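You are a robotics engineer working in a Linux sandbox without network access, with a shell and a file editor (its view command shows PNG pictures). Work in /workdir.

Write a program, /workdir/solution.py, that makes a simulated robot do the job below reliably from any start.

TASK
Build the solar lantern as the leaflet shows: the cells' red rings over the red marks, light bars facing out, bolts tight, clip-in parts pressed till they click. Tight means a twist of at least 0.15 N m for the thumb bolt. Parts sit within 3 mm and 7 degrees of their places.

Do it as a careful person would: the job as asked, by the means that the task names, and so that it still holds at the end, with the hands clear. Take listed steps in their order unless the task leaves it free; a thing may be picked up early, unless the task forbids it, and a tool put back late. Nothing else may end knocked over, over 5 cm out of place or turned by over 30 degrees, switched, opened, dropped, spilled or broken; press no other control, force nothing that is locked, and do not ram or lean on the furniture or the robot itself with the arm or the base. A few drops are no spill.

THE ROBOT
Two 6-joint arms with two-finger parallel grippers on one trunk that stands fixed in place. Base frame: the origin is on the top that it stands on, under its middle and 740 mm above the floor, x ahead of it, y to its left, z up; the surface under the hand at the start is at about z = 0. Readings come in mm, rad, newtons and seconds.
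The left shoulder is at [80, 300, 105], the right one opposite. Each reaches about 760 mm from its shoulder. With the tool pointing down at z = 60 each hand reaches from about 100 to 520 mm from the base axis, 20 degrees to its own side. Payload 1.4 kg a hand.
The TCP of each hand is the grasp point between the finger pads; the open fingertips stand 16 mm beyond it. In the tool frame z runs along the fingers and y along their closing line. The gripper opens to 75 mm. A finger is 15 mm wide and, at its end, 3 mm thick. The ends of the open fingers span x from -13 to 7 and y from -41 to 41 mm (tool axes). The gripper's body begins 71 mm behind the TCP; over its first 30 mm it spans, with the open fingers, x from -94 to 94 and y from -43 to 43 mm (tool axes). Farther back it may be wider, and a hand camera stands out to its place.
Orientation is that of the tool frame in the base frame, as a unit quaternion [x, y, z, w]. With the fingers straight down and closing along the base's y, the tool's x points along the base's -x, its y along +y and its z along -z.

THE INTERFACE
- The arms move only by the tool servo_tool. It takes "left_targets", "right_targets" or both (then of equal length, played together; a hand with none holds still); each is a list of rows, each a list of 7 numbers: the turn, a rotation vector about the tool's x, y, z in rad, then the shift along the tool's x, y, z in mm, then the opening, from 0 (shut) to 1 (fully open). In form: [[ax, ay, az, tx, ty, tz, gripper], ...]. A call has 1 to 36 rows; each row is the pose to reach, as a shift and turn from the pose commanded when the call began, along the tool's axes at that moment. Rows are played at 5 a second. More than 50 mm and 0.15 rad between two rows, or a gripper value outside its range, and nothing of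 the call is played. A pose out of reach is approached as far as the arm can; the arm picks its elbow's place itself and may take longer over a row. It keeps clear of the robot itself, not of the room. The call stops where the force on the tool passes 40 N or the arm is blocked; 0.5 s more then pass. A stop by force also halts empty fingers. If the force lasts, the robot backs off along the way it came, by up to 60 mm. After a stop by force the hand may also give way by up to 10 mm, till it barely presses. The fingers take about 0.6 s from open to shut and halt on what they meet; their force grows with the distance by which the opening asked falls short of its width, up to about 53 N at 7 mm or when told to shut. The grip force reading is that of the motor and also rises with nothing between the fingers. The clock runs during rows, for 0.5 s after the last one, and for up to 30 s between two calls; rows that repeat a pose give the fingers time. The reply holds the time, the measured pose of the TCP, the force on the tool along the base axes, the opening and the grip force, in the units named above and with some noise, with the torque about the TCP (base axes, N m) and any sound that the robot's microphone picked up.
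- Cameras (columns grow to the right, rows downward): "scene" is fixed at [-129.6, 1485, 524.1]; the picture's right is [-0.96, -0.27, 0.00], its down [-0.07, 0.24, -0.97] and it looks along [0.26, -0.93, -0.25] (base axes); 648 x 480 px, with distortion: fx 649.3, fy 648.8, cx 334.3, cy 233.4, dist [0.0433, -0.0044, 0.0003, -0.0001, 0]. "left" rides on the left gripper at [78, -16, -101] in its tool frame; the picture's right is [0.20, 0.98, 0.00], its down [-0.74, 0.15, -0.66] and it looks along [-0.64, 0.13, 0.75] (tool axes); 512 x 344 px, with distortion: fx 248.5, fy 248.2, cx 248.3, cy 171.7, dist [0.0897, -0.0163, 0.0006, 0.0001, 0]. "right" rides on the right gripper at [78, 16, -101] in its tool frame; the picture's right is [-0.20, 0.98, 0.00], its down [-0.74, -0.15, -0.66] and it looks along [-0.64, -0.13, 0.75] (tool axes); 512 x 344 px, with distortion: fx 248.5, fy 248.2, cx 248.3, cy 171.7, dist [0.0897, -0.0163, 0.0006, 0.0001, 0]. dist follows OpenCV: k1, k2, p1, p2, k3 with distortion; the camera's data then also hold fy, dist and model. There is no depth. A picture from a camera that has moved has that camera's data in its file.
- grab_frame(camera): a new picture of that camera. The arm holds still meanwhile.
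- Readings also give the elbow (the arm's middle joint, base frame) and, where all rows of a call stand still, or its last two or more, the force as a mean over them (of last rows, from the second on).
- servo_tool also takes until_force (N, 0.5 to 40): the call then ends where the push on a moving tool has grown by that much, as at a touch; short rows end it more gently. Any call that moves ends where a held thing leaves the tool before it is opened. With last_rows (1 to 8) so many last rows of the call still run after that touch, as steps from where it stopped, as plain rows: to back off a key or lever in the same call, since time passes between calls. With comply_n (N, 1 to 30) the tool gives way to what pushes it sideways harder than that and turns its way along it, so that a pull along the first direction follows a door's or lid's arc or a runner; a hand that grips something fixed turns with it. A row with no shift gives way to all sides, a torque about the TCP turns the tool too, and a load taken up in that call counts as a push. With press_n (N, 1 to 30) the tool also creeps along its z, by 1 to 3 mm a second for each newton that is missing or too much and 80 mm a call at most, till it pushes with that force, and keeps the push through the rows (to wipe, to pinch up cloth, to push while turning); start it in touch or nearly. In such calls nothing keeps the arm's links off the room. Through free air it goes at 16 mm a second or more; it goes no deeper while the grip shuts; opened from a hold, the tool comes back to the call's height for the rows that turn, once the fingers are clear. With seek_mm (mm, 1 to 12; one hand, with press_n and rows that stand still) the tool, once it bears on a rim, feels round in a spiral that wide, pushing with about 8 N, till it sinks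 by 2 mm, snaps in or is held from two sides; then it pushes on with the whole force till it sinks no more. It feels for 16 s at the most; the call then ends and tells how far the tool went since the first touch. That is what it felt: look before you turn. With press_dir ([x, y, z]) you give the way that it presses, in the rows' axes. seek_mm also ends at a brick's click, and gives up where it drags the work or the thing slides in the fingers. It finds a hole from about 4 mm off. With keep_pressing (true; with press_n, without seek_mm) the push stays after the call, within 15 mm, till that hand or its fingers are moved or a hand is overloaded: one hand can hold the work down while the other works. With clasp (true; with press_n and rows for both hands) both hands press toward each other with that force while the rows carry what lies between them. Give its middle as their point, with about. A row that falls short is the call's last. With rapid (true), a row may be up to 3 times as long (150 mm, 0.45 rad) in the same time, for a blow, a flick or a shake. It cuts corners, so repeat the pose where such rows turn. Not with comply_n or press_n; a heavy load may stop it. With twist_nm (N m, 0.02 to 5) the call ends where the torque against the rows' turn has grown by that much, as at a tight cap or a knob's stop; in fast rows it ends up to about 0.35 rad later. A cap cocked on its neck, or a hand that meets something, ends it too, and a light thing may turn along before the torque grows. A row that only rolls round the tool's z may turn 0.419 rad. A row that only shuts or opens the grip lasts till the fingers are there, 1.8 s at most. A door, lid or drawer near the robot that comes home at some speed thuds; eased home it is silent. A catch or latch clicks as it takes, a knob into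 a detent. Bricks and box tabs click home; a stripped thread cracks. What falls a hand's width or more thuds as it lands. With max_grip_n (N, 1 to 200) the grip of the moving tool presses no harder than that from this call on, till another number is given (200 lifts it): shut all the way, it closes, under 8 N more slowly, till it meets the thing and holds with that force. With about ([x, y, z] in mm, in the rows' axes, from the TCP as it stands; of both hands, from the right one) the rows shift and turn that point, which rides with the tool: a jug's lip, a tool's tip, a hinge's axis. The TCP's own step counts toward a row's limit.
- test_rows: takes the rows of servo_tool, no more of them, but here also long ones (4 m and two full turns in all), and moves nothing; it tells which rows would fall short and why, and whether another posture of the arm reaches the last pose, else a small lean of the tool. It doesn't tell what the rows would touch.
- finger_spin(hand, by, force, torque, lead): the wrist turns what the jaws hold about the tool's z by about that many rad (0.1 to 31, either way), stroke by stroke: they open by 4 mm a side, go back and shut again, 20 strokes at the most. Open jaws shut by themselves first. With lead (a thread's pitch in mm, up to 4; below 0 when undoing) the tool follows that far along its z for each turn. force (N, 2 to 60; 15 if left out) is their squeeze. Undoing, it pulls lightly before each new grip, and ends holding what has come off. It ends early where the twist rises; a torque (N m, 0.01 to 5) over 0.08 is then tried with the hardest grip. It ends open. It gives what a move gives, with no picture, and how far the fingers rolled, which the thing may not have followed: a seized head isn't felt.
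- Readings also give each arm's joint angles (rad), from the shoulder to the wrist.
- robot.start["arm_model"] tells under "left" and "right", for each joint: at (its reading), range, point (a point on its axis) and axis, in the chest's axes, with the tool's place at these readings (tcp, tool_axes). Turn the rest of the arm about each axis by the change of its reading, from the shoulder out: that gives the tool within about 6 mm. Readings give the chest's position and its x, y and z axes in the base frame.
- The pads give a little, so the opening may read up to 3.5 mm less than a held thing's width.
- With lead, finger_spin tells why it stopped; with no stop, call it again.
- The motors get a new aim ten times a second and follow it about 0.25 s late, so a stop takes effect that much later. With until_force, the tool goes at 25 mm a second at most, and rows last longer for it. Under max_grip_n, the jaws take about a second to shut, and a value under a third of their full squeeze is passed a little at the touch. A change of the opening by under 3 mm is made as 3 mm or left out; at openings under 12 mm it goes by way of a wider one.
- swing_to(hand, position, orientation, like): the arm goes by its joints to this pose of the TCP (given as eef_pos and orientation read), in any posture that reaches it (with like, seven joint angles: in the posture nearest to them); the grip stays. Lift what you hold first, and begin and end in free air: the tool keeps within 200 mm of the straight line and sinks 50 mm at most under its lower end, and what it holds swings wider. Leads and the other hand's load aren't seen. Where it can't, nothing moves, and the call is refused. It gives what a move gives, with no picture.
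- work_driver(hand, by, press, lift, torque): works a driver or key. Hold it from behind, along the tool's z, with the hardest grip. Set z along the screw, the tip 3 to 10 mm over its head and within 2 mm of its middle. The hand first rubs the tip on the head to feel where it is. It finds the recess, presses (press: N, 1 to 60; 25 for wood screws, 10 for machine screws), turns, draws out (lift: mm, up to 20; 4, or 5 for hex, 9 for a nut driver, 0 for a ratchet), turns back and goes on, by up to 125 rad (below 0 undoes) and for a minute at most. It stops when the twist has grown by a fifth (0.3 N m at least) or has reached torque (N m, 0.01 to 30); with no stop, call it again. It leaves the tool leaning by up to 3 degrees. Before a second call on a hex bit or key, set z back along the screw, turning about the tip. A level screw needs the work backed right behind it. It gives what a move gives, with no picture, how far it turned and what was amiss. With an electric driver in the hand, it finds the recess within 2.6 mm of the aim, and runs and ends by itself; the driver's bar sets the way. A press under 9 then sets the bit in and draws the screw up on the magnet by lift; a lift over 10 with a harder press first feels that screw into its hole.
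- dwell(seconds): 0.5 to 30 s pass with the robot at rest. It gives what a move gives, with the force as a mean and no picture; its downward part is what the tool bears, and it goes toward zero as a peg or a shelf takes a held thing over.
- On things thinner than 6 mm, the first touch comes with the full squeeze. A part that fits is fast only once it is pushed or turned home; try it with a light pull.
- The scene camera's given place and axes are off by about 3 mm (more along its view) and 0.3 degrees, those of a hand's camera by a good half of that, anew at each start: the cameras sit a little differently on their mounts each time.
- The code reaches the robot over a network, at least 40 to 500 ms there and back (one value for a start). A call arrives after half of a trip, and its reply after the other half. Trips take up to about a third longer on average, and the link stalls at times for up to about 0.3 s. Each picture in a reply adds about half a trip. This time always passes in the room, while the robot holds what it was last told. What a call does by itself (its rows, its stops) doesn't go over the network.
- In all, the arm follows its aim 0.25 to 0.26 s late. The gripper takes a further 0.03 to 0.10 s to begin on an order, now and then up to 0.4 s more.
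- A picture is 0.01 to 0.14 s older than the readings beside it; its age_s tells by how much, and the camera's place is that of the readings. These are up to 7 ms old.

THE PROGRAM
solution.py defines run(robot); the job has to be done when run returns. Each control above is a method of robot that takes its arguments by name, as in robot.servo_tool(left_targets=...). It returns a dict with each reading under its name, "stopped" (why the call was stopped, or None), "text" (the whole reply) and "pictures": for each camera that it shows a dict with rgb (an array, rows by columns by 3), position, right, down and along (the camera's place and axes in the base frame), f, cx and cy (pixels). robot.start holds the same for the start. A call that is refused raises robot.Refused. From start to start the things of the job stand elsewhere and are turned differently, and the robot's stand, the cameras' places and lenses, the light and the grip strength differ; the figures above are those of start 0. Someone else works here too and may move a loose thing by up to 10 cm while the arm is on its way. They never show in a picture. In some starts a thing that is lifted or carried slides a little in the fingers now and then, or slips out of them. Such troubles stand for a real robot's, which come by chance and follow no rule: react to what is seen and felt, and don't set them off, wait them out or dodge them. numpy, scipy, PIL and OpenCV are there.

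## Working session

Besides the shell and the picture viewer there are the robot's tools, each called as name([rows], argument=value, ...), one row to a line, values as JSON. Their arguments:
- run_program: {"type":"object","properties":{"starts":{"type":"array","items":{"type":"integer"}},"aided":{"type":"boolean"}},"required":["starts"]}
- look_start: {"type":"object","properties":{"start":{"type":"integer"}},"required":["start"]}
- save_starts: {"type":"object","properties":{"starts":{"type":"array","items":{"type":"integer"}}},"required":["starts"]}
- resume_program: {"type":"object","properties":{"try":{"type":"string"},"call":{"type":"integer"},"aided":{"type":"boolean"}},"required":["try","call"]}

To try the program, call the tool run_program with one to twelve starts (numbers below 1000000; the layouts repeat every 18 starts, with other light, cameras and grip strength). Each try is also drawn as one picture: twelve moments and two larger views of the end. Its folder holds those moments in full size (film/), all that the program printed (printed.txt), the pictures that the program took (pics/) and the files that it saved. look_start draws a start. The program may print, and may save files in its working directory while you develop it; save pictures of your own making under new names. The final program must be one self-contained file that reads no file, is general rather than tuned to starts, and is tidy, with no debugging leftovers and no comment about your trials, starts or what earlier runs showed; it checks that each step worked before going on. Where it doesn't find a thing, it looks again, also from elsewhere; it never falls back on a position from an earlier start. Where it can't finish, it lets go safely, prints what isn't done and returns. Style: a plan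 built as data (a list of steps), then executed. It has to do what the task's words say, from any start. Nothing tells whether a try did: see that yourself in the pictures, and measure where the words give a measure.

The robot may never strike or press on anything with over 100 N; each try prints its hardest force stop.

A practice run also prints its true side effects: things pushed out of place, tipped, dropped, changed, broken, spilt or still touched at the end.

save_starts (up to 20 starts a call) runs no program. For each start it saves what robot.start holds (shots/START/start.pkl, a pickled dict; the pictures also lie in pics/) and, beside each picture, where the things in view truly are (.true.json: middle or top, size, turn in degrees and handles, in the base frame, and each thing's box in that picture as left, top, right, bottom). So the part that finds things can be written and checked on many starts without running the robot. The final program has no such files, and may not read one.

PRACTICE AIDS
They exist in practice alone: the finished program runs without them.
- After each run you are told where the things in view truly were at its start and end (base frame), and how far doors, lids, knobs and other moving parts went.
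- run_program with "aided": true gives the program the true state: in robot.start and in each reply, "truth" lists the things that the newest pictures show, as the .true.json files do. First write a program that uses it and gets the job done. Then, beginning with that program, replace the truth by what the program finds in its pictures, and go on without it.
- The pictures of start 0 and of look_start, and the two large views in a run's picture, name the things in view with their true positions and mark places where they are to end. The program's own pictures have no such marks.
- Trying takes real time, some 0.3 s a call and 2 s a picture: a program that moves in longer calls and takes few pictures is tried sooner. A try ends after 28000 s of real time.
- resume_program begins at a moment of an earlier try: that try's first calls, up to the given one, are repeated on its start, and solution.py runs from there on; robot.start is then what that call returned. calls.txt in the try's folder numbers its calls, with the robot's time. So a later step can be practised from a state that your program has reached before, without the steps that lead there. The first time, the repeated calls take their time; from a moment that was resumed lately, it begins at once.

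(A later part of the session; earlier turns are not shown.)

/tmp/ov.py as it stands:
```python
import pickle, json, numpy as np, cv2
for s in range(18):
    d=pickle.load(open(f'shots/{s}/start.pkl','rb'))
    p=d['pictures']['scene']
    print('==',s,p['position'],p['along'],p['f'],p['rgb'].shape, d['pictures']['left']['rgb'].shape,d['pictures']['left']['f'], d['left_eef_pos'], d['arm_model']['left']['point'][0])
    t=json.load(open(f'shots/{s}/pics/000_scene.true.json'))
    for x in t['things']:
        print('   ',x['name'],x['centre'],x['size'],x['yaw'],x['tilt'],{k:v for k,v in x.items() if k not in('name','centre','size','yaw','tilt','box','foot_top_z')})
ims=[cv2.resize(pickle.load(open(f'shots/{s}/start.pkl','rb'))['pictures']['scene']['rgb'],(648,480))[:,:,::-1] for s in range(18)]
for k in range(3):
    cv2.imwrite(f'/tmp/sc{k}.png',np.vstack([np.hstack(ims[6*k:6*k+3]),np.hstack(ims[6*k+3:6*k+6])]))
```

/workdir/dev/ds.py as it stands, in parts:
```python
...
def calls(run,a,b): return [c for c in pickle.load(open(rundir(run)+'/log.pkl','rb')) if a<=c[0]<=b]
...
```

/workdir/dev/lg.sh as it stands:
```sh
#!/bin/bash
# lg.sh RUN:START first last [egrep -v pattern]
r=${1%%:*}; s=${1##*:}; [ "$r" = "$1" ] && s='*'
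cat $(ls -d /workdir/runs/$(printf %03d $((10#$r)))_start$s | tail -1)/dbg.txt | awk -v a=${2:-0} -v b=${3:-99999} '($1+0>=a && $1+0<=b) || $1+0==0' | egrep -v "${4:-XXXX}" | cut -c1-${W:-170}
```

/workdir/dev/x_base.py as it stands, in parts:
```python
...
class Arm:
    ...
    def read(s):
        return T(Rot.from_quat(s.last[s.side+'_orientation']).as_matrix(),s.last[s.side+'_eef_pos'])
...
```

```bash
cd /workdir && W=210 dev/lg.sh 29:34 505 700 | cut -c1-210
```

```text
505 peck [-1.1 0.1] -> [1.2 0.4 4.2 0.3 -1.3 -0. ] lowest 2.50
508 peck [-0.7 -1.1] -> [0.3 0.4 3.6 0.6 -0.9 -0.1] lowest 2.50
511 see r deck 0.72; globe 0.89; disc 0.86
510 see l foot 0.80; deck 0.78; globe 0.87; disc 0.72
513 peck [-0.1 0.2] -> [2.1 0.6 4.1 0.1 -1.4 0. ] lowest 2.50
516 peck [-1.9 -0.7] -> [1.1 0.3 4.  0.3 -1.5 -0.1] lowest 2.50
519 peck [0. -1.3] -> [0.9 -0.8 3.2 0.5 -0.7 -0.2] lowest 2.50
522 peck [-1.2 0.8] -> [2.9 2.2 4.4 0.2 -1.5 -0. ] lowest 2.50
525 see r deck 0.71; globe 0.87; disc 0.86
524 see l foot 0.77 [1.1 -0.3 0. -0.  0. -0.1]; deck 0.73; globe 0.81; disc 0.61
527 peck [-1.8 -2.1] -> [0.5 -0.1 3.7 0.4 -1.2 -0.2] lowest 2.50
530 peck [0.3 -0.4] -> [1.8 -0.7 4.  0.2 -0.9 -0.2] lowest 2.50
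533 peck [-2.5 0. ] -> [0.1 1.1 4.1 0.4 -1.3 -0.2] lowest 2.50
535 peck [-0.3 -2.1] -> [-0. -0.5 3.1 0.2 -0.4 0.3] lowest 2.50
538 see r deck 0.70; globe 0.89; disc 0.86
537 see l foot 0.78 [-0.9 0.1 -0. -0.  0.  0. ]; deck 0.75; globe 0.81; disc 0.75
540 peck [-0.2 1.1] -> [2.5 0.2 4.2 0.2 -1.2 -0.3] lowest 2.50
543 peck [-2.6 -1.3] -> [0.2 0.1 4.2 0.3 -1. -0.2] lowest 2.50
546 peck [0.8 -1. ] -> [0.8 0.6 3.6 0.9 -0.7 0. ] lowest 2.50
549 peck [-1.8 1. ] -> [1.3 2.  4.4 0.3 -1.5 -0. ] lowest 2.50
550 SETBACK the disc does not go in
550 STATE before mirror disc t=1116 cpu=222 mb=386
554 see r deck 0.72; globe 0.91; disc 0.87
553 see l foot 0.50 [-0.3 -1.8 -0.4 -0.1 0.1 -0.3]; deck 0.77 [0.5 1.5 0.6 0. -0.  0.2]; globe 0.83; disc 0.60 [0.4 -0.5 -1.  1.5 -2.6 -0.1]
557 see r deck 0.72; globe 0.90; disc 0.85
556 see l foot 0.47 [-0.4 -1.7 -0.1 -0.  0.1 -0.2]; deck 0.76 [0.2 1.4 0.2 0. -0.  0.2]; globe 0.81; disc 0.64 [-0.7 -0.3 1.3 -2.3 2.9 0. ]
557 insert doubt 0.42
560 peck [0. 0.] -> [0.9 1.4 5.3 0.6 -0.7 -0.2] lowest 2.50
562 peck [-0.5 0.1] -> [1.6 1.4 5.3 0.5 -1.1 -0.1] lowest 2.50
565 peck [-0.3 -1.3] -> [0.5 -0.3 4.5 0.3 -0.7 0.1] lowest 2.50
568 see r deck 0.72; globe 0.88; disc 0.87
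567 see l foot 0.25; deck 0.69; globe 0.80; disc 0.69
570 peck [0.2 0.2] -> [4.  0.6 4.7 0.1 -1.1 0.1] lowest 2.50
572 peck [-2. -0.9] -> [-0.4 -0.6 4.4 0.2 -0.6 -0.1] lowest 2.50
575 peck [0.1 -1.1] -> [0.1 0.4 4.6 0.5 -0.7 0.1] lowest 2.50
578 peck [-0.8 0.7] -> [1.2 1.5 5.  0.2 -0.8 -0.2] lowest 2.50
581 see r deck 0.70; globe 0.88; disc 0.88
580 see l foot 0.44 [1.3 -1.4 0. -0. -0. -0.1]; deck 0.72 [0.  1.2 0.1 -0. -0.  0.3]; globe 0.81; disc 0.62
582 peck [-1.3 -1.9] -> [0.4 0.3 4.3 0.6 -0.8 -0.1] lowest 2.50
585 peck [0.8 -0.3] -> [0.9 0.6 3.6 0.5 -0.7 0.1] lowest 2.50
588 peck [-1.9 -0.1] -> [0.8 2.5 4.9 0.8 -1.5 -0.1] lowest 2.50
591 peck [0.2 -2.6] -> [-0.4 -0.5 3.6 0.5 -0.5 0.2] lowest 2.50
594 see r deck 0.72; globe 0.88; disc 0.88
593 see l foot 0.49 [-0.7 -1.7 -0. -0.  0. -0.2]; deck 0.75 [0.3 1.2 0. -0. -0.  0.1]; globe 0.83; disc 0.62
596 peck [0.3 0.8] -> [3.5 2.  4.5 0.6 -1.1 -0.2] lowest 2.50
599 peck [-2.3 -2. ] -> [-0.1 -0.  4.1 0.3 -0.7 -0.2] lowest 2.50
601 peck [1.1 -1.4] -> [4.7 0.1 5.  0.8 -1.6 -0. ] lowest 2.50
604 peck [-2.3 0.4] -> [0.9 2.7 5.5 1.1 -1.3 -0. ] lowest 2.50
605 SETBACK the disc does not go in
605 STATE before mirror disc t=1205 cpu=227 mb=386
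609 see r deck 0.71; globe 0.92; disc 0.87
608 see l foot 0.43 [-0.1 -1.5 -0. -0. -0.  1. ]; deck 0.76; globe 0.83; disc 0.55
612 see r deck 0.70 [0.4 1.3 0.  0. -0. -0.4]; globe 0.90; disc 0.87
611 see l foot 0.55; deck 0.75; globe 0.80; disc 0.56
612 insert doubt 0.31
616 peck [0. 0.] -> [1.9 2.8 3.3 0.8 -0.7 0.2] lowest 2.50
619 peck [-0.6 -0.3] -> [0.2 1.6 3.1 0.8 -0.7 -0. ] lowest 2.50
621 peck [-0.1 -1.5] -> [0.7 -0.1 3.2 0.4 -0.5 -0.2] lowest 2.50
624 see r deck 0.71; globe 0.89; disc 0.86
623 see l foot 0.58; deck 0.76; globe 0.81; disc 0.65
626 peck [0.4 -0.1] -> [1.5 0.5 3.4 0.2 -0.3 0. ] lowest 2.50
628 peck [-1.4 -0.9] -> [1.2 2.  3.2 0.7 -0.7 -0.2] lowest 2.50
631 peck [0.5 -1.7] -> [1.5 -0.1 3.3 0.6 -0.7 -0.2] lowest 2.50
634 peck [-0.9 0.2] -> [0.9 1.9 3.4 0.7 -0.8 0.1] lowest 2.50
637 see r deck 0.71; globe 0.87; disc 0.87
636 see l foot 0.46 [0.9 -2.1 -0. -0.  0. -0.1]; deck 0.78 [0.  1.  0.1 -0. -0.  0.3]; globe 0.80; disc 0.67
639 peck [-1.2 -2.3] -> [-0.3 0.  3.4 0.6 -0.7 -0.1] lowest 2.50
642 peck [1. -0.5] -> [1.6 1.4 3.2 0.8 -0.4 -0. ] lowest 2.50
645 peck [-1.8 -0.5] -> [2.3 0.1 3.5 -0.1 -1.3 0. ] lowest 2.50
648 peck [-0.2 -2.5] -> [0.7 -1.1 3.4 0.4 -0.7 0. ] lowest 2.50
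651 see r deck 0.73; globe 0.89; disc 0.86
650 see l foot 0.38; deck 0.72; globe 0.82; disc 0.67
653 peck [-0.3 0.8] -> [3.2 2.9 5.1 0.6 -1.5 0.1] lowest 2.50
656 peck [-2.6 -2.1] -> [-0.3 0.1 3.8 0.2 -1.  0. ] lowest 2.50
659 peck [0.9 -1.6] -> [1.1 0.8 3.4 0.6 -0.8 0.2] lowest 2.50
662 peck [-1.8 0.5] -> [1.5 1.  4.2 0.7 -1.3 -0.7] lowest 2.50
663 SETBACK the disc does not go in
663 STATE before mirror disc t=1290 cpu=232 mb=386
663 put aside right disc
663 lay down right c0.9 w49 | - | lean 24 x0 o61 c0.9 [342.6 -28.5 23. ]
666 see r disc 0.82
672 see r disc 0.87
672 take disc right c5.0 w49 | lean 0 x0 o67 c0.6 | lean 0 x0 o61 c1.0 true [354.0, -28.0, 9.0] yaw 135.0 tilt 0 (belief [347.5 -29.9  8.5] -45) on foot [-53.9 -154.3  9. ]
674 see r disc 0.86 [-1.3 -0.8 -0.6 -0.  0. -0.3]
683 see r disc 0.90
683 held w 47.4 true [354.0, -27.0, 28.0] yaw 135.0 tilt 0 (belief [347.5 -30.6 28.4] -46) on foot [-53.3 -155.1  28. ]
687 see r foot 0.24; deck 0.72 [-0.3 2.  0.1 0.1 0.1 -0.5]; globe 0.92; disc 0.93
686 see l foot 0.70 [1.7 1. -0.5 -0. -0.1 -0.1]; deck 0.77; globe 0.84; disc 0.66
690 see r foot 0.28; deck 0.76 [-0.3 -1.4 0.2 -0.2 0.1 -0.3]; globe 0.92; disc 0.92
689 see l foot 0.75 [0.1 1.1 -0.  0.  0.1 0.5]; deck 0.76; globe 0.83; disc 0.72
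690 insert doubt 0.43
694 peck [0. 0.] -> [-0.3 -0.1 -0.6 -0.3 0.3 -0.2] lowest 2.50
694 release [-0.3 -0.1 -0.6 -0.3 0.3 -0.2]
698 see r foot 0.45 [-0.3 1.1 0.  0.  0. -0.3]; deck 0.80; globe 0.95; disc 0.98 [-0.3 -0. -0.9 -0.1 0.2 -0. ]
699 see l foot 0.79; deck 0.74; globe 0.85; disc 0.86
699 misfit [0.17 -0.07]  true [214.0, -114.0, 109.0] yaw 6.0 tilt 0 (belief [205.6 -115.3 108.7] -174) on foot [0.8  0.6 109. ]
699 STATE before pillar 1 t=1332 cpu=240 mb=386
699 take pillar right c2.6 w14 | lean 24 x0 o32 c0.8 | lean 24 x0 o26 c0.6 true [484.0, -82.0, 54.0] yaw -85.0 tilt 0 (belief [476.9 -85.5 53.8] -85) on foot [-188.9 -194.2  54. ]
```

```bash
cd /workdir && W=210 dev/lg.sh 29:34 478 505 | cut -c1-210; cat > /tmp/t1.py <<'E'
exec(open('/workdir/dev/ds.py').read())
run,name,a,b=sys.argv[1],sys.argv[2],int(sys.argv[3]),int(sys.argv[4])
for c in calls(run,a,b):
    T=c[3].get('truth') or []
    if c[1]=='grab_frame':
        print(c[0],c[2],[(x['name'][-8:],x['centre'],x['yaw'],x.get('tilt')) for x in T if any(k in x['name'] for k in name.split(',')) and 'rack' not in x['name']])
E
python3 /tmp/t1.py 29:34 disc,globe 484 560; sed -n 1,110p src/35_parts.py
```

```text
478 see r foot 0.79 [1.1 0.5 -0.1 -0.1 -0. -0.1]; deck 0.72; globe 0.88
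478 misfit [1.17 0.94]  true [214.0, -114.0, 72.0] yaw 153.0 tilt 0 (belief [204.9 -115.3  72.4] -10) on foot [0.8 0.6 72. ]
478 STATE before mirror disc t=995 cpu=212 mb=386
478 take disc right c7.7 w49 | lean 24 x0 o67 c1.0 | lean 24 x0 o61 c3.2 true [599.0, -262.0, 9.0] yaw 169.0 tilt 0 (belief [590.5 -268.9  8.5] -10) on foot [-391.6 -126.6  9. ]
480 see r disc 0.87 [0.  1.5 -2. -0.  0.1 0.9]
489 see r disc 0.83 [0.8 0.3 0.8 0.1 -0.8 -0.1]
489 held w 47.6 true [598.0, -265.0, 24.0] yaw 169.0 tilt 1 (belief [589.8 -271.  24.3] -10) on foot [-392.7 -123.7  24. ]
495 see r deck 0.73 [-0.6 -1.7 1.5 -0.1 0.1 0. ]; globe 0.90; disc 0.87
494 see l foot 0.74 [0.5 1.3 -0.2 0.1 0.1 0.3]; deck 0.78; globe 0.82; disc 0.65 [0.7 -0.6 0.2 -1.1 -0.1 0.1]
498 see r deck 0.72 [-1.3 -0.1 0.1 0.  0. -0.5]; globe 0.90; disc 0.86
497 see l foot 0.70 [1.4 0.  0.1 0. -0.  0. ]; deck 0.77; globe 0.82; disc 0.72
498 insert doubt 0.41
502 peck [0. 0.] -> [3.6 0.4 3.9 -0. -1.1 -0.1] lowest 2.50
505 peck [-1.1 0.1] -> [1.2 0.4 4.2 0.3 -1.3 -0. ] lowest 2.50
489 {'camera': 'right'} [('rn globe', [214.0, -114.0, 72.0], 153.0, 0), ('ror disc', [598.0, -265.0, 24.0], 169.0, 1)]
494 {'camera': 'left'} [('rn globe', [214.0, -114.0, 72.0], 153.0, 0), ('ror disc', [211.0, -115.0, 129.0], -161.0, 1)]
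495 {'camera': 'right'} [('rn globe', [214.0, -114.0, 72.0], 153.0, 0), ('ror disc', [211.0, -115.0, 129.0], -161.0, 1)]
497 {'camera': 'left'} [('rn globe', [214.0, -114.0, 72.0], 153.0, 0), ('ror disc', [210.0, -114.0, 122.0], -161.0, 1)]
498 {'camera': 'right'} [('rn globe', [214.0, -114.0, 72.0], 153.0, 0), ('ror disc', [210.0, -114.0, 122.0], -161.0, 1)]
510 {'camera': 'left'} [('rn globe', [214.0, -114.0, 72.0], 155.0, 0), ('ror disc', [214.0, -114.0, 114.0], -161.0, 1)]
511 {'camera': 'right'} [('rn globe', [214.0, -114.0, 72.0], 155.0, 0), ('ror disc', [214.0, -114.0, 114.0], -161.0, 1)]
524 {'camera': 'left'} [('rn globe', [214.0, -114.0, 72.0], 154.0, 0), ('ror disc', [212.0, -116.0, 115.0], -161.0, 1)]
525 {'camera': 'right'} [('rn globe', [214.0, -114.0, 72.0], 154.0, 0), ('ror disc', [212.0, -116.0, 115.0], -161.0, 1)]
537 {'camera': 'left'} [('rn globe', [214.0, -114.0, 72.0], 154.0, 0), ('ror disc', [213.0, -115.0, 115.0], -161.0, 1)]
538 {'camera': 'right'} [('rn globe', [214.0, -114.0, 72.0], 154.0, 0), ('ror disc', [213.0, -115.0, 115.0], -161.0, 1)]
553 {'camera': 'left'} [('rn globe', [214.0, -113.0, 72.0], 155.0, 0), ('ror disc', [213.0, -114.0, 130.0], -161.0, 1)]
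554 {'camera': 'right'} [('rn globe', [214.0, -113.0, 72.0], 155.0, 0), ('ror disc', [213.0, -114.0, 130.0], -161.0, 1)]
556 {'camera': 'left'} [('rn globe', [214.0, -113.0, 72.0], 155.0, 0), ('ror disc', [213.0, -114.0, 123.0], -161.0, 3)]
557 {'camera': 'right'} [('rn globe', [214.0, -113.0, 72.0], 155.0, 0), ('ror disc', [213.0, -114.0, 123.0], -161.0, 3)]
# ---------------------------------------------------------------- the kit

def foot_shape(marks=()):
    """The foot; marks are the x and y of its red marks."""
    pockets = [Prism('black', 67.6, 19.1, 5.7, 20, x=CELL_X, y=y, light=0.75) for y in CELL_YS]
    pockets.append(Prism('black', 23.6, 41.6, 12.2, 20, x=38, light=0.85))
    return Shape(
        Prism('black', 140, 56, 0, 15, 12.2, holes=pockets),
        *[rod('brass', 11, 15, 20, x=x, holes=[rod('dark', 6, 10, 25, x=x)]) for x in BOLT_XS],
        *[Prism('steel', 1, 8, 5.7, 15.2, x=CELL_X + end, y=y) for y in CELL_YS for end in (-33.5, 33.5)],
        *[Prism('red', 13.5, 16.3, 1, 5.9, x=x, y=y) for x, y in marks])


def deck_shape():
    holes = [Prism('grey', 5.8, 13.4, 13.5, 30, x=-38, light=0.4), rod('dark', 7.4, -1, 30, x=38)]
    holes += [rod('green', 5.8, -1, 30, x=x, light=0.25) for x in BOLT_XS]
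    return Shape(
        Prism('green', 140, 56, 0, 20.4, 12.4, holes=holes),
        rod('white', 42.3, 20.4, 24.7), Prism('brass', 9.7, 9.7, 24.7, 39),
        *[rod('green', 19, 20.4, 28.1, x=x, holes=[rod('green', 14.6, 10, 40, x=x, light=0.6)]) for x in BOLT_XS])


def core_shape():
    slots = [Prism('alloy', 18.4, 5.6, 0, 38, y=11.9, frame=rot_z(side),
                   holes=[Prism('alloy', 15.1, 3.9, 2, 39, y=11.05, frame=rot_z(side), light=0.8),
                          Prism('alloy', 8.7, 6, 2, 39, y=15, frame=rot_z(side), light=0.8)])
             for side in range(0, 360, 90)]
    return Shape(Prism('alloy', 18.3, 18.3, 0, 38, holes=[Prism('dark', 10.3, 10.3, -1, 39, light=3)]), *slots)


def roof_shape():
    holes = [Prism('green', 67.4, 45.1, 14.4, 20, light=0.85)]
    holes += [rod('green', 7.7, -1, 20, x=x, light=0.25) for x in (-42, 42)]
    holes += [rod('green', 6, -1, 20, x=x, light=0.25) for x in BOLT_XS]
    return Shape(Prism('green', 140, 56, 0, 16, 12, holes=holes),
                 *[Prism('copper', 6.5, 8.5, 13, 14.5, x=x) for x in (-22, 22)])


def handle_shape():
    flat = rot_x(90)
    gaps = [Prism('yellow', 71.6, 50.3, -20, 20, 2, y=5.15, frame=flat), Prism('yellow', 120, 30, -30, 0)]
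    return Shape(Prism('yellow', 94.4, 59.8, -6.1, 6.1, 8.2, y=9.9, frame=flat, holes=gaps),
                 *[rod('yellow', 7, -7.6, 0, x=x) for x in (-42, 42)])


def tray_shape():
    holes = [Prism('dark', 67.8, 18.7, 7, 20, x=-52.3, y=y, light=3) for y in (-44.6, -8.4)]
    holes += [rod('dark', 7.8, 3, 20, x=x, y=38.5, light=3) for x in (2.3, 86.3)]
    holes.append(Prism('dark', 6, 13.5, 3, 20, x=72.5, y=-31.8, light=3))
    return Shape(Prism('tray', 192.6, 128.5, 0, 12.6, 4, holes=holes),
                 Prism('tray', 14, 14, 12.6, 20.3, x=24, y=-32), Prism('tray', 40, 24, 12.6, 19.9, x=-52.3, y=38.4))


CELL_X, CELL_YS, MARK_OFFSET, BOLT_XS = -10.2, (-11.1, 11.1), 24.6, (-60, 60)
SHAPES = {
    'foot': foot_shape(),
    'cell': Shape(rod('purple', 18.4, -32.5, 32.5, frame=rot_y(90)), rod('red', 18.5, 18.2, 27, frame=rot_y(90))),
    'board': Shape(Prism('blue', 22, 40, 0, 2), Prism('steel', 13, 13, 2, 10, light=1.15), rod('steel', 5.9, 10, 34),
                   *[Prism('black', 7, 7, 2, 3.3, x=-4 * side, y=13 * side) for side in (-1, 1)]),
    'deck': deck_shape(),
    'stopper': Shape(Prism('red', 11.6, 19.8, 6, 13.8), Prism('red', 5.6, 12.8, 0, 6)),
    'knob': Shape(rod('black', 15.4, 0, 15)),
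    'core': core_shape(),
    'bar': Shape(Prism('steel', 12, 3, 0, 52), Prism('amber', 7.2, 0.2, 3, 48.3, y=-1.5)),
    'globe': Shape(rod('glass', 49.2, 0, 74, holes=[rod('glass', 43.4, -1, 75)])),
    'disc': Shape(rod('steel', 49, 9, 17), rod('steel', 38, 0, 9)),
    'pillar': Shape(rod('yellow', 14, 0, 88, holes=[rod('yellow', 6, -1, 90, light=0.3)])),
    'roof': roof_shape(),
    'bolt': Shape(rod('black', 22, 127.8, 140), rod('shank', 5, 0, 127.8)),
    'panel': Shape(Prism('navy', 66, 44, 0, 3.8)),
    'handle': handle_shape(),
    'tray': tray_shape(),
    'bar rack': Shape(Prism('grey', 170.4, 44, 0, 17.6, 3)),
    'pillar rack': Shape(Prism('grey', 192.6, 56, 0, 31.6, 3)),
}

SEATS = {  # where the parts are kept in their holders
    'tray': [('cell', shift(-52.3, -44.8, 16.4)), ('cell', shift(-52.3, -8.6, 16.4) @ rot_z(180)),
             ('board', shift(24, -32, 20.4)), ('panel', shift(-52.3, 38.4, 20))],
    'bar rack': [('bar', shift(x, 0, 3)) for x in (-63, -21, 21, 63)],
    'pillar rack': [('pillar', shift(-75, 0, 10)), ('pillar', shift(-27, 0, 10)),
                    ('bolt', shift(24, 0, 4)), ('bolt', shift(76, 0, 4))],
}
SPARE_SEATS = {'handle': shift(44.3, 38.5, 12.6), 'stopper': shift(72.5, -31.8, 6.8)}  # in the tray
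FACES = {'bar': -EY, 'panel': EZ}  # the telling side of flat parts
UPRIGHT, OVER, ON_SIDE, ON_END = np.eye(4), rot_x(180), rot_x(90), rot_y(90)

# How a kind is found: its telling colour, the place and area (mm2) of that colour, in how many turns about z
# it looks the same (0: it is round), and the ways in which it can lie on the bench, the usual one first.
Looks = namedtuple('Looks', 'paint spot area turns rests')
LOOKS = {
    'deck': Looks('green', (0, 0, 15), 6500, 1, [UPRIGHT, OVER]),
    'foot': Looks('black', (0, 0, 12), 6500, 1, [UPRIGHT]),
    'roof': Looks('green', (0, 0, 12), 7000, 2, [UPRIGHT, OVER]),
    'tray': Looks('purple', (-52.3, -26.7, 18), 900, 1, [UPRIGHT]),
    'pillar rack': Looks('yellow', (-51, 0, 65), 750, 1, [UPRIGHT]),
    'bar rack': Looks('grey', (0, 0, 14), 6000, 1, [UPRIGHT]),
    'handle': Looks('yellow', (0, 0, 26), 2000, 2, [ON_SIDE]),
    'disc': Looks('grey', (0, 0, 16), 1500, 0, [UPRIGHT, OVER]),
    'globe': Looks('glass', (0, 0, 37), 2500, 0, [UPRIGHT, ON_END]),
    'core': Looks('grey', (0, 0, 28), 350, 4, [UPRIGHT, ON_END]),
    'stopper': Looks('red', (0, 0, 8), 300, 2, [ON_END, OVER, UPRIGHT, ON_SIDE]),
    'knob': Looks('black', (0, 0, 8), 260, 0, [UPRIGHT, ON_END]),
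    'cell': Looks('purple', (-7, 0, 0), 900, 1, [UPRIGHT]),
    'board': Looks('blue', (0, 0, 2), 400, 2, [UPRIGHT]),
    'bar': Looks('yellow', (0, 0, 26), 300, 1, [rot_x(-90), ON_SIDE]),
    'pillar': Looks('yellow', (0, 0, 44), 1100, 0, [ON_END, UPRIGHT]),
    'bolt': Looks('black', (0, 0, 134), 330, 0, [rot_y(86.3)]),
    'panel': Looks('navy', (0, 0, 3), 2200, 2, [UPRIGHT]),
}
```

```bash
cd /workdir && W=190 dev/lg.sh 29:33 580 760 | cut -c1-190
```

```text
581 see l roof 0.59 [1.9 0.1 -0.4 0. -0.1 0.3]
590 see l roof 0.73 [-0.9 0.2 -0.4 0.2 -0. -0. ]
590 held w 55.6 true [499.0, 274.0, 25.0] yaw -92.0 tilt 1 (belief [496. 280.5 25.3] 89) on foot [75.9 -246.7  25. ]
594 see r foot 0.71; deck 0.68; roof 0.59 [-2.2 2.1 -0.1 -0.4 -0.4 0.3]
595 see l roof 0.82 [-2.2 -0.1 -4.9 -0.2 -0.9 -0. ]
596 SETBACK the roof does not lie in the fingers as planned
596 STATE before roof t=1055 cpu=198 mb=382
599 see r foot 0.68 [-1.3 -0.9 -0.1 0. -0.1 -0. ]; deck 0.67; roof 0.58 [0.2 1.2 -0.4 -0.1 -0.1 -0.1]
600 see l roof 0.80
602 see r foot 0.73; deck 0.67; roof 0.57
603 see l roof 0.81
603 insert doubt 0.67
606 peck [0. 0.] -> [-2.5 0.5 5.2 0.5 -0.2 0.1] lowest 2.50
609 peck [-0.2 -0.1] -> [-2.3 -1.  5.4 0.2 -0.1 -0.3] lowest 2.50
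612 peck [0.5 -1.4] -> [-1.2 0.7 5.5 0.4 -0.2 0.2] lowest 2.50
614 see r foot 0.73; deck 0.66; roof 0.58
615 see l roof 0.81
617 peck [1. -0.2] -> [-1.4 1.2 5.2 0.3 -0.1 -0. ] lowest 2.50
620 peck [-0.7 -1.1] -> [-3.1 -1.  5.  0.6 -0.2 0. ] lowest 2.50
623 peck [1.6 -1.9] -> [0.1 1.6 5.3 0.4 -0.2 -0.1] lowest 2.50
625 peck [0. 0.] -> [-2.1 -1.  5.3 0.3 -0.2 -0.1] lowest 2.50
627 see r foot 0.69; deck 0.66; roof 0.58
628 see l roof 0.80
630 peck [-0.1 -2.3] -> [0.6 -0.8 5.2 0.4 -0.2 -0.1] lowest 2.50
633 peck [1.9 -0.4] -> [0.3 0.4 5.2 0.2 -0.4 0. ] lowest 2.50
636 peck [-1. 0.] -> [-1.4 -0.6 5.  0.6 -0.3 -0.4] lowest 2.50
639 peck [1.1 -2.1] -> [-1.1 0.5 5.2 0.4 -0.2 0.4] lowest 2.50
641 see r foot 0.72; deck 0.68; roof 0.56
642 see l roof 0.81
644 peck [1. 0.7] -> [-2.8 2.2 4.8 0.4 -0.2 -0.4] lowest 2.50
647 peck [-1.3 -2.1] -> [-1.4 -1.2 4.8 0.8 -0.  0.2] lowest 2.50
650 peck [2.3 -1.7] -> [0.  0.2 5.  0.2 -0. -0.4] lowest 2.50
653 peck [-0.6 0.6] -> [-2.2 -0.5 4.7 0.5 -0.2 0.2] lowest 2.50
654 SETBACK the roof does not go in
654 STATE before roof t=1178 cpu=203 mb=382
657 see r foot 0.69 [-1.3 -0.9 -0.  0. -0. -0.3]; deck 0.68; roof 0.60
658 see l roof 0.79
660 see r foot 0.69; deck 0.67; roof 0.57
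661 see l roof 0.81
661 insert doubt 0.53
664 peck [0. 0.] -> [-1.3 -0.4 5.  0.3 -0.3 -0. ] lowest 2.50
667 peck [-0.2 0.2] -> [-1.2 1.4 5.1 0.2 -0.2 0. ] lowest 2.50
670 peck [0. -1.2] -> [-0.8 -0.7 5.1 0.1 -0.3 0.2] lowest 2.50
672 see r foot 0.74; deck 0.68; roof 0.57
673 see l roof 0.80
675 peck [0.8 0.2] -> [-0.8 -0.4 5.  0.2 -0.2 -0.1] lowest 2.50
678 peck [-0.7 -0.6] -> [-1.2 0.8 5.  0.2 -0.2 0.3] lowest 2.50
681 peck [1.1 -1.3] -> [-0.1 -0.1 5.  0.3 -0.2 -0.2] lowest 2.50
684 peck [-0.  0.7] -> [-2.  1.3 4.8 0.3 -0.3 0.3] lowest 2.50
686 see r foot 0.73; deck 0.67; roof 0.54
687 see l roof 0.80
689 peck [-0.5 -2. ] -> [-1.3 -0.4 5.3 0.5 -0.5 -0. ] lowest 2.50
691 peck [1.7 -0.5] -> [-0.4 1.3 5.4 0.3 -0.5 0.4] lowest 2.50
694 peck [-1.3 -0.3] -> [-2. -0.9 5.2 0.7 -0.5 -0.2] lowest 2.50
697 peck [1. -2.4] -> [1.7 -0.4 5.3 0. -0.5 0.2] lowest 2.50
699 see r foot 0.66; deck 0.66; roof 0.57
700 see l roof 0.80
702 peck [0.8 1.1] -> [-1.8 1.5 4.9 0.2 -0.4 -0.1] lowest 2.50
705 peck [-1.4 -1.6] -> [-1.1 -1.8 5.  0.6 -0.4 0.3] lowest 2.50
708 peck [2.2 -1.1] -> [0.1 -0.1 5.  0.1 -0.4 -0.3] lowest 2.50
711 peck [-0.6 1.1] -> [-3.3 1.4 4.9 0.5 -0.3 0.3] lowest 2.50
712 SETBACK the roof does not go in
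712 STATE before roof t=1291 cpu=208 mb=382
712 put aside left roof
712 lay down left c0.5 w56 | - | lean 5 x0 o68 c0.5 [348.8 449.3 25.9]
714 see l roof 0.78
720 see l roof 0.82
720 take roof left c3.6 w56 | lean 6 x0 o74 c0.9 | lean 6 x0 o68 c0.8 true [353.0, 445.0, 8.0] yaw 149.0 tilt 0 (belief [347.8 450.1  8. ] -30) on foot [295.4 -201.5  8. ]
722 see l roof 0.76
731 see l roof 0.75 [0.9 -0.  0.7 -0.1 0.1 -0.1]
731 held w 55.6 true [354.0, 445.0, 30.0] yaw 149.0 tilt 0 (belief [348.8 448.  30.3] -30) on foot [294.9 -202.3  30. ]
734 see r foot 0.68 [1.2 1.8 -0. -0.  0.  0.1]; deck 0.65; roof 0.58 [-0.8 0.8 -0.1 -0.4 -0.6 0.1]
735 see l roof 0.77
737 see r foot 0.74; deck 0.67; roof 0.57
738 see l roof 0.77
738 insert doubt 0.63
741 peck [0. 0.] -> [0.8 0.7 1.  0.3 -0.4 -0.1] lowest 2.50
741 release [0.8 0.7 1.  0.3 -0.4 -0.1]
743 push 8 [-0.3 0.2 -0.6]
747 see l roof 0.85 [-2.  3.7 0. -0.7 -0.2 0.1]
748 see r foot 0.66 [-0.4 1.4 -0. -0.  0. -0.3]; deck 0.58; roof 0.58
748 misfit [2.23 0.82]  true [320.0, 88.0, 126.0] yaw 119.0 tilt 0 (belief [319.4 91.6 125. ] -60) on foot [0. -0. 126.]
748 STATE before thumb bolt 1 t=1334 cpu=212 mb=382
748 take bolt right c5.0 w22 | lean 42 x0 o40 c0.8 | lean 41 x0 o34 c1.5 no truth
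750 see r bolt 0.88 [0.7 2.1 0.2 -0.6 0.2 -0.1]
759 see r bolt 0.85 [0.5 -3. -0.3 -1.5 -0.2 -0. ]
759 held w 20.2 no truth
```

```bash
cd /workdir && python3 /tmp/t1.py 29:33 roof,foot,pillar,disc 590 750 | cut -c1-260
```

```text
590 {'camera': 'left'} [('ern foot', [320.0, 88.0, 10.0], 119.0, 0), ('ror disc', [321.0, 89.0, 109.0], -107.0, 0), ('n pillar', [349.0, 35.0, 79.0], -31.0, 0), ('n pillar', [291.0, 141.0, 79.0], -107.0, 0), ('ern roof', [499.0, 274.0, 25.0], -92.0, 1)]
594 {'camera': 'right'} [('ern foot', [320.0, 88.0, 10.0], 119.0, 0), ('ror disc', [321.0, 89.0, 109.0], -107.0, 0), ('n pillar', [349.0, 35.0, 79.0], -31.0, 0), ('n pillar', [291.0, 141.0, 79.0], -107.0, 0), ('ern roof', [318.0, 92.0, 134.0], 119.0, 1)]
595 {'camera': 'left'} [('ern foot', [320.0, 88.0, 10.0], 119.0, 0), ('ror disc', [321.0, 89.0, 109.0], -107.0, 0), ('n pillar', [349.0, 35.0, 79.0], -31.0, 0), ('n pillar', [291.0, 141.0, 79.0], -107.0, 0), ('ern roof', [318.0, 92.0, 134.0], 119.0, 1)]
599 {'camera': 'right'} [('ern foot', [320.0, 88.0, 10.0], 119.0, 0), ('ror disc', [321.0, 89.0, 109.0], -107.0, 0), ('n pillar', [349.0, 35.0, 79.0], -31.0, 0), ('n pillar', [291.0, 141.0, 79.0], -107.0, 0), ('ern roof', [320.0, 86.0, 142.0], 119.0, 1)]
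600 {'camera': 'left'} [('ern foot', [320.0, 88.0, 10.0], 119.0, 0), ('ror disc', [321.0, 89.0, 109.0], -107.0, 0), ('n pillar', [349.0, 35.0, 79.0], -31.0, 0), ('n pillar', [291.0, 141.0, 79.0], -107.0, 0), ('ern roof', [320.0, 86.0, 142.0], 119.0, 1)]
602 {'camera': 'right'} [('ern foot', [320.0, 88.0, 10.0], 119.0, 0), ('ror disc', [321.0, 89.0, 109.0], -107.0, 0), ('n pillar', [349.0, 35.0, 79.0], -31.0, 0), ('n pillar', [291.0, 141.0, 79.0], -107.0, 0), ('ern roof', [321.0, 85.0, 133.0], 119.0, 1)]
603 {'camera': 'left'} [('ern foot', [320.0, 88.0, 10.0], 119.0, 0), ('ror disc', [321.0, 89.0, 109.0], -107.0, 0), ('n pillar', [349.0, 35.0, 79.0], -31.0, 0), ('n pillar', [291.0, 141.0, 79.0], -107.0, 0), ('ern roof', [321.0, 85.0, 133.0], 119.0, 1)]
614 {'camera': 'right'} [('ern foot', [320.0, 88.0, 10.0], 119.0, 0), ('ror disc', [321.0, 89.0, 109.0], -107.0, 0), ('n pillar', [349.0, 36.0, 79.0], -31.0, 0), ('n pillar', [291.0, 140.0, 79.0], -107.0, 1), ('ern roof', [319.0, 85.0, 133.0], 119.0, 1)]
615 {'camera': 'left'} [('ern foot', [320.0, 88.0, 10.0], 119.0, 0), ('ror disc', [321.0, 89.0, 109.0], -107.0, 0), ('n pillar', [349.0, 36.0, 79.0], -31.0, 1), ('n pillar', [291.0, 141.0, 79.0], -107.0, 0), ('ern roof', [319.0, 85.0, 133.0], 119.0, 1)]
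627 {'camera': 'right'} [('ern foot', [320.0, 88.0, 10.0], 119.0, 0), ('ror disc', [321.0, 89.0, 109.0], -107.0, 0), ('n pillar', [349.0, 36.0, 79.0], -31.0, 0), ('n pillar', [291.0, 141.0, 79.0], -107.0, 0), ('ern roof', [320.0, 83.0, 133.0], 119.0, 1)]
628 {'camera': 'left'} [('ern foot', [320.0, 88.0, 10.0], 119.0, 0), ('ror disc', [321.0, 89.0, 109.0], -107.0, 0), ('n pillar', [349.0, 36.0, 79.0], -31.0, 0), ('n pillar', [291.0, 141.0, 79.0], -107.0, 0), ('ern roof', [320.0, 83.0, 133.0], 119.0, 1)]
641 {'camera': 'right'} [('ern foot', [320.0, 88.0, 10.0], 119.0, 0), ('ror disc', [321.0, 89.0, 109.0], -107.0, 0), ('n pillar', [349.0, 36.0, 79.0], -31.0, 0), ('n pillar', [290.0, 142.0, 79.0], -107.0, 1), ('ern roof', [318.0, 84.0, 133.0], 119.0, 1)]
642 {'camera': 'left'} [('ern foot', [320.0, 88.0, 10.0], 119.0, 0), ('ror disc', [321.0, 89.0, 109.0], -107.0, 0), ('n pillar', [349.0, 36.0, 79.0], -31.0, 0), ('n pillar', [291.0, 140.0, 79.0], -107.0, 1), ('ern roof', [318.0, 84.0, 133.0], 119.0, 1)]
657 {'camera': 'right'} [('ern foot', [320.0, 88.0, 10.0], 119.0, 0), ('ror disc', [321.0, 89.0, 109.0], -107.0, 0), ('n pillar', [349.0, 36.0, 79.0], -31.0, 0), ('n pillar', [291.0, 141.0, 79.0], -107.0, 0), ('ern roof', [319.0, 83.0, 144.0], 118.0, 1)]
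658 {'camera': 'left'} [('ern foot', [320.0, 88.0, 10.0], 119.0, 0), ('ror disc', [321.0, 89.0, 109.0], -107.0, 0), ('n pillar', [349.0, 36.0, 79.0], -31.0, 0), ('n pillar', [291.0, 141.0, 79.0], -107.0, 0), ('ern roof', [319.0, 83.0, 144.0], 118.0, 1)]
660 {'camera': 'right'} [('ern foot', [320.0, 88.0, 10.0], 119.0, 0), ('ror disc', [321.0, 89.0, 109.0], -107.0, 0), ('n pillar', [349.0, 36.0, 79.0], -31.0, 0), ('n pillar', [291.0, 141.0, 79.0], -107.0, 0), ('ern roof', [320.0, 83.0, 135.0], 119.0, 1)]
661 {'camera': 'left'} [('ern foot', [320.0, 88.0, 10.0], 119.0, 0), ('ror disc', [321.0, 89.0, 109.0], -107.0, 0), ('n pillar', [349.0, 36.0, 79.0], -31.0, 0), ('n pillar', [291.0, 141.0, 79.0], -107.0, 0), ('ern roof', [320.0, 83.0, 135.0], 119.0, 1)]
672 {'camera': 'right'} [('ern foot', [320.0, 88.0, 10.0], 119.0, 0), ('ror disc', [321.0, 89.0, 109.0], -107.0, 0), ('n pillar', [349.0, 35.0, 79.0], -31.0, 0), ('n pillar', [290.0, 141.0, 79.0], -107.0, 0), ('ern roof', [319.0, 83.0, 133.0], 118.0, 1)]
673 {'camera': 'left'} [('ern foot', [320.0, 88.0, 10.0], 119.0, 0), ('ror disc', [321.0, 89.0, 109.0], -107.0, 0), ('n pillar', [349.0, 35.0, 79.0], -31.0, 0), ('n pillar', [291.0, 140.0, 79.0], -107.0, 0), ('ern roof', [319.0, 83.0, 133.0], 118.0, 1)]
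686 {'camera': 'right'} [('ern foot', [320.0, 88.0, 10.0], 119.0, 0), ('ror disc', [321.0, 89.0, 109.0], -107.0, 0), ('n pillar', [349.0, 36.0, 79.0], -31.0, 0), ('n pillar', [291.0, 140.0, 79.0], -107.0, 0), ('ern roof', [319.0, 81.0, 133.0], 119.0, 1)]
687 {'camera': 'left'} [('ern foot', [320.0, 88.0, 10.0], 119.0, 0), ('ror disc', [321.0, 89.0, 109.0], -107.0, 0), ('n pillar', [349.0, 36.0, 79.0], -31.0, 0), ('n pillar', [291.0, 140.0, 79.0], -107.0, 1), ('ern roof', [319.0, 81.0, 133.0], 119.0, 1)]
699 {'camera': 'right'} [('ern foot', [320.0, 88.0, 10.0], 119.0, 0), ('ror disc', [321.0, 89.0, 109.0], -107.0, 0), ('n pillar', [349.0, 36.0, 79.0], -31.0, 1), ('n pillar', [291.0, 141.0, 79.0], -107.0, 0), ('ern roof', [319.0, 84.0, 133.0], 119.0, 1)]
700 {'camera': 'left'} [('ern foot', [320.0, 88.0, 10.0], 119.0, 0), ('ror disc', [321.0, 89.0, 109.0], -107.0, 0), ('n pillar', [349.0, 36.0, 79.0], -31.0, 0), ('n pillar', [291.0, 141.0, 79.0], -107.0, 0), ('ern roof', [319.0, 84.0, 133.0], 119.0, 1)]
714 {'camera': 'left'} [('ern foot', [320.0, 89.0, 10.0], 119.0, 0), ('ror disc', [321.0, 89.0, 109.0], -107.0, 0), ('n pillar', [349.0, 36.0, 79.0], -31.0, 0), ('n pillar', [291.0, 141.0, 79.0], -107.0, 0), ('ern roof', [352.0, 443.0, 29.0], 149.0, 1)]
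720 {'camera': 'left'} [('ern foot', [320.0, 89.0, 10.0], 119.0, 0), ('ror disc', [321.0, 89.0, 109.0], -107.0, 0), ('n pillar', [349.0, 36.0, 79.0], -31.0, 0), ('n pillar', [291.0, 141.0, 79.0], -107.0, 0), ('ern roof', [353.0, 445.0, 8.0], 149.0, 0)]
722 {'camera': 'left'} [('ern foot', [320.0, 89.0, 10.0], 119.0, 0), ('ror disc', [321.0, 89.0, 109.0], -107.0, 0), ('n pillar', [349.0, 36.0, 79.0], -31.0, 0), ('n pillar', [291.0, 141.0, 79.0], -107.0, 0), ('ern roof', [353.0, 445.0, 8.0], 149.0, 0)]
731 {'camera': 'left'} [('ern foot', [320.0, 89.0, 10.0], 119.0, 0), ('ror disc', [321.0, 89.0, 109.0], -107.0, 0), ('n pillar', [349.0, 36.0, 79.0], -31.0, 0), ('n pillar', [291.0, 141.0, 79.0], -107.0, 0), ('ern roof', [354.0, 445.0, 30.0], 149.0, 0)]
734 {'camera': 'right'} [('ern foot', [320.0, 89.0, 10.0], 119.0, 0), ('ror disc', [321.0, 89.0, 109.0], -107.0, 0), ('n pillar', [349.0, 36.0, 79.0], -31.0, 0), ('n pillar', [291.0, 141.0, 79.0], -107.0, 0), ('ern roof', [320.0, 86.0, 141.0], 119.0, 1)]
735 {'camera': 'left'} [('ern foot', [320.0, 89.0, 10.0], 119.0, 0), ('ror disc', [321.0, 89.0, 109.0], -107.0, 0), ('n pillar', [349.0, 36.0, 79.0], -31.0, 0), ('n pillar', [291.0, 141.0, 79.0], -107.0, 0), ('ern roof', [320.0, 86.0, 141.0], 119.0, 1)]
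737 {'camera': 'right'} [('ern foot', [320.0, 89.0, 10.0], 119.0, 0), ('ror disc', [321.0, 89.0, 109.0], -107.0, 0), ('n pillar', [349.0, 36.0, 79.0], -31.0, 0), ('n pillar', [291.0, 141.0, 79.0], -107.0, 0), ('ern roof', [319.0, 85.0, 135.0], 119.0, 2)]
738 {'camera': 'left'} [('ern foot', [320.0, 89.0, 10.0], 119.0, 0), ('ror disc', [321.0, 89.0, 109.0], -107.0, 0), ('n pillar', [349.0, 36.0, 79.0], -31.0, 0), ('n pillar', [291.0, 141.0, 79.0], -107.0, 0), ('ern roof', [319.0, 85.0, 135.0], 119.0, 2)]
747 {'camera': 'left'} [('ern foot', [320.0, 88.0, 10.0], 119.0, 0), ('ror disc', [321.0, 89.0, 109.0], -107.0, 0), ('n pillar', [349.0, 36.0, 79.0], -31.0, 0), ('n pillar', [291.0, 141.0, 79.0], -107.0, 0), ('ern roof', [320.0, 88.0, 126.0], 119.0, 0)]
748 {'camera': 'right'} [('ern foot', [320.0, 88.0, 10.0], 119.0, 0), ('ror disc', [321.0, 89.0, 109.0], -107.0, 0), ('n pillar', [349.0, 36.0, 79.0], -31.0, 0), ('n pillar', [291.0, 141.0, 79.0], -107.0, 0), ('ern roof', [320.0, 88.0, 126.0], 119.0, 0)]
750 {'camera': 'right'} [('ern foot', [320.0, 88.0, 10.0], 119.0, 0), ('n pillar', [349.0, 36.0, 79.0], -31.0, 0), ('n pillar', [291.0, 141.0, 79.0], -107.0, 0), ('ern roof', [320.0, 88.0, 126.0], 119.0, 0)]
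```

```bash
cd /workdir && cat dev/ov.py | head -40; python3 dev/ov.py 29:33 602 603 2 900 full
```

```text
# usage: ov.py run:start first last [cols] [size] [plain|full]
exec(open('/workdir/dev/ds.py').read())
a,b=int(sys.argv[2]),int(sys.argv[3]); cols=int(sys.argv[4]) if len(sys.argv)>4 else 5; S=int(sys.argv[5]) if len(sys.argv)>5 else 340
opt=' '.join(sys.argv[6:]); ims=[]
for f in sorted(glob.glob(rundir(sys.argv[1])+'/ov/*.pkl')):
    name=f.split('/')[-1][:-4]
    if not a<=int(name[:4])<=b: continue
    s=Shot(f); ks=[i for i,t in enumerate(s.d['things']) if t[2] and i!=s.k]+[s.k]
    Ps=[P for k in ks if k is not None for P in [Outline(s.picture,s.cam,s.scene(k),3.0).pixels] if len(P)]
    P=Ps[-1] if Ps else np.array([[0,0],[511,343.]])
    c=(P.min(0)+P.max(0))/2; h=max((P.max(0)-P.min(0)).max()/2+25,55)
    if 'full' in opt: c=np.array([256,172.]); h=256
    z=S/(2*h); M=np.array([[-z,0,S/2+z*c[0]],[0,-z,S/2+z*c[1]]])
    im=cv2.warpAffine((255*(s.picture.rgb[...,::-1]/255)**(1/1.3)).astype(np.uint8),M,(S,S),flags=cv2.INTER_CUBIC)
    for k,Q in enumerate(Ps if 'plain' not in opt else []):
        for p in Q@M[:,:2].T+M[:,2]: cv2.circle(im,tuple(int(v) for v in np.rint(p*16)),10,(255,0,255) if k==len(Ps)-1 else (255,255,0),-1,cv2.LINE_AA,4)
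    cv2.putText(im,name,(4,14),0,0.5,(0,255,255),1); ims.append(im)
sheet(ims,cols)
```

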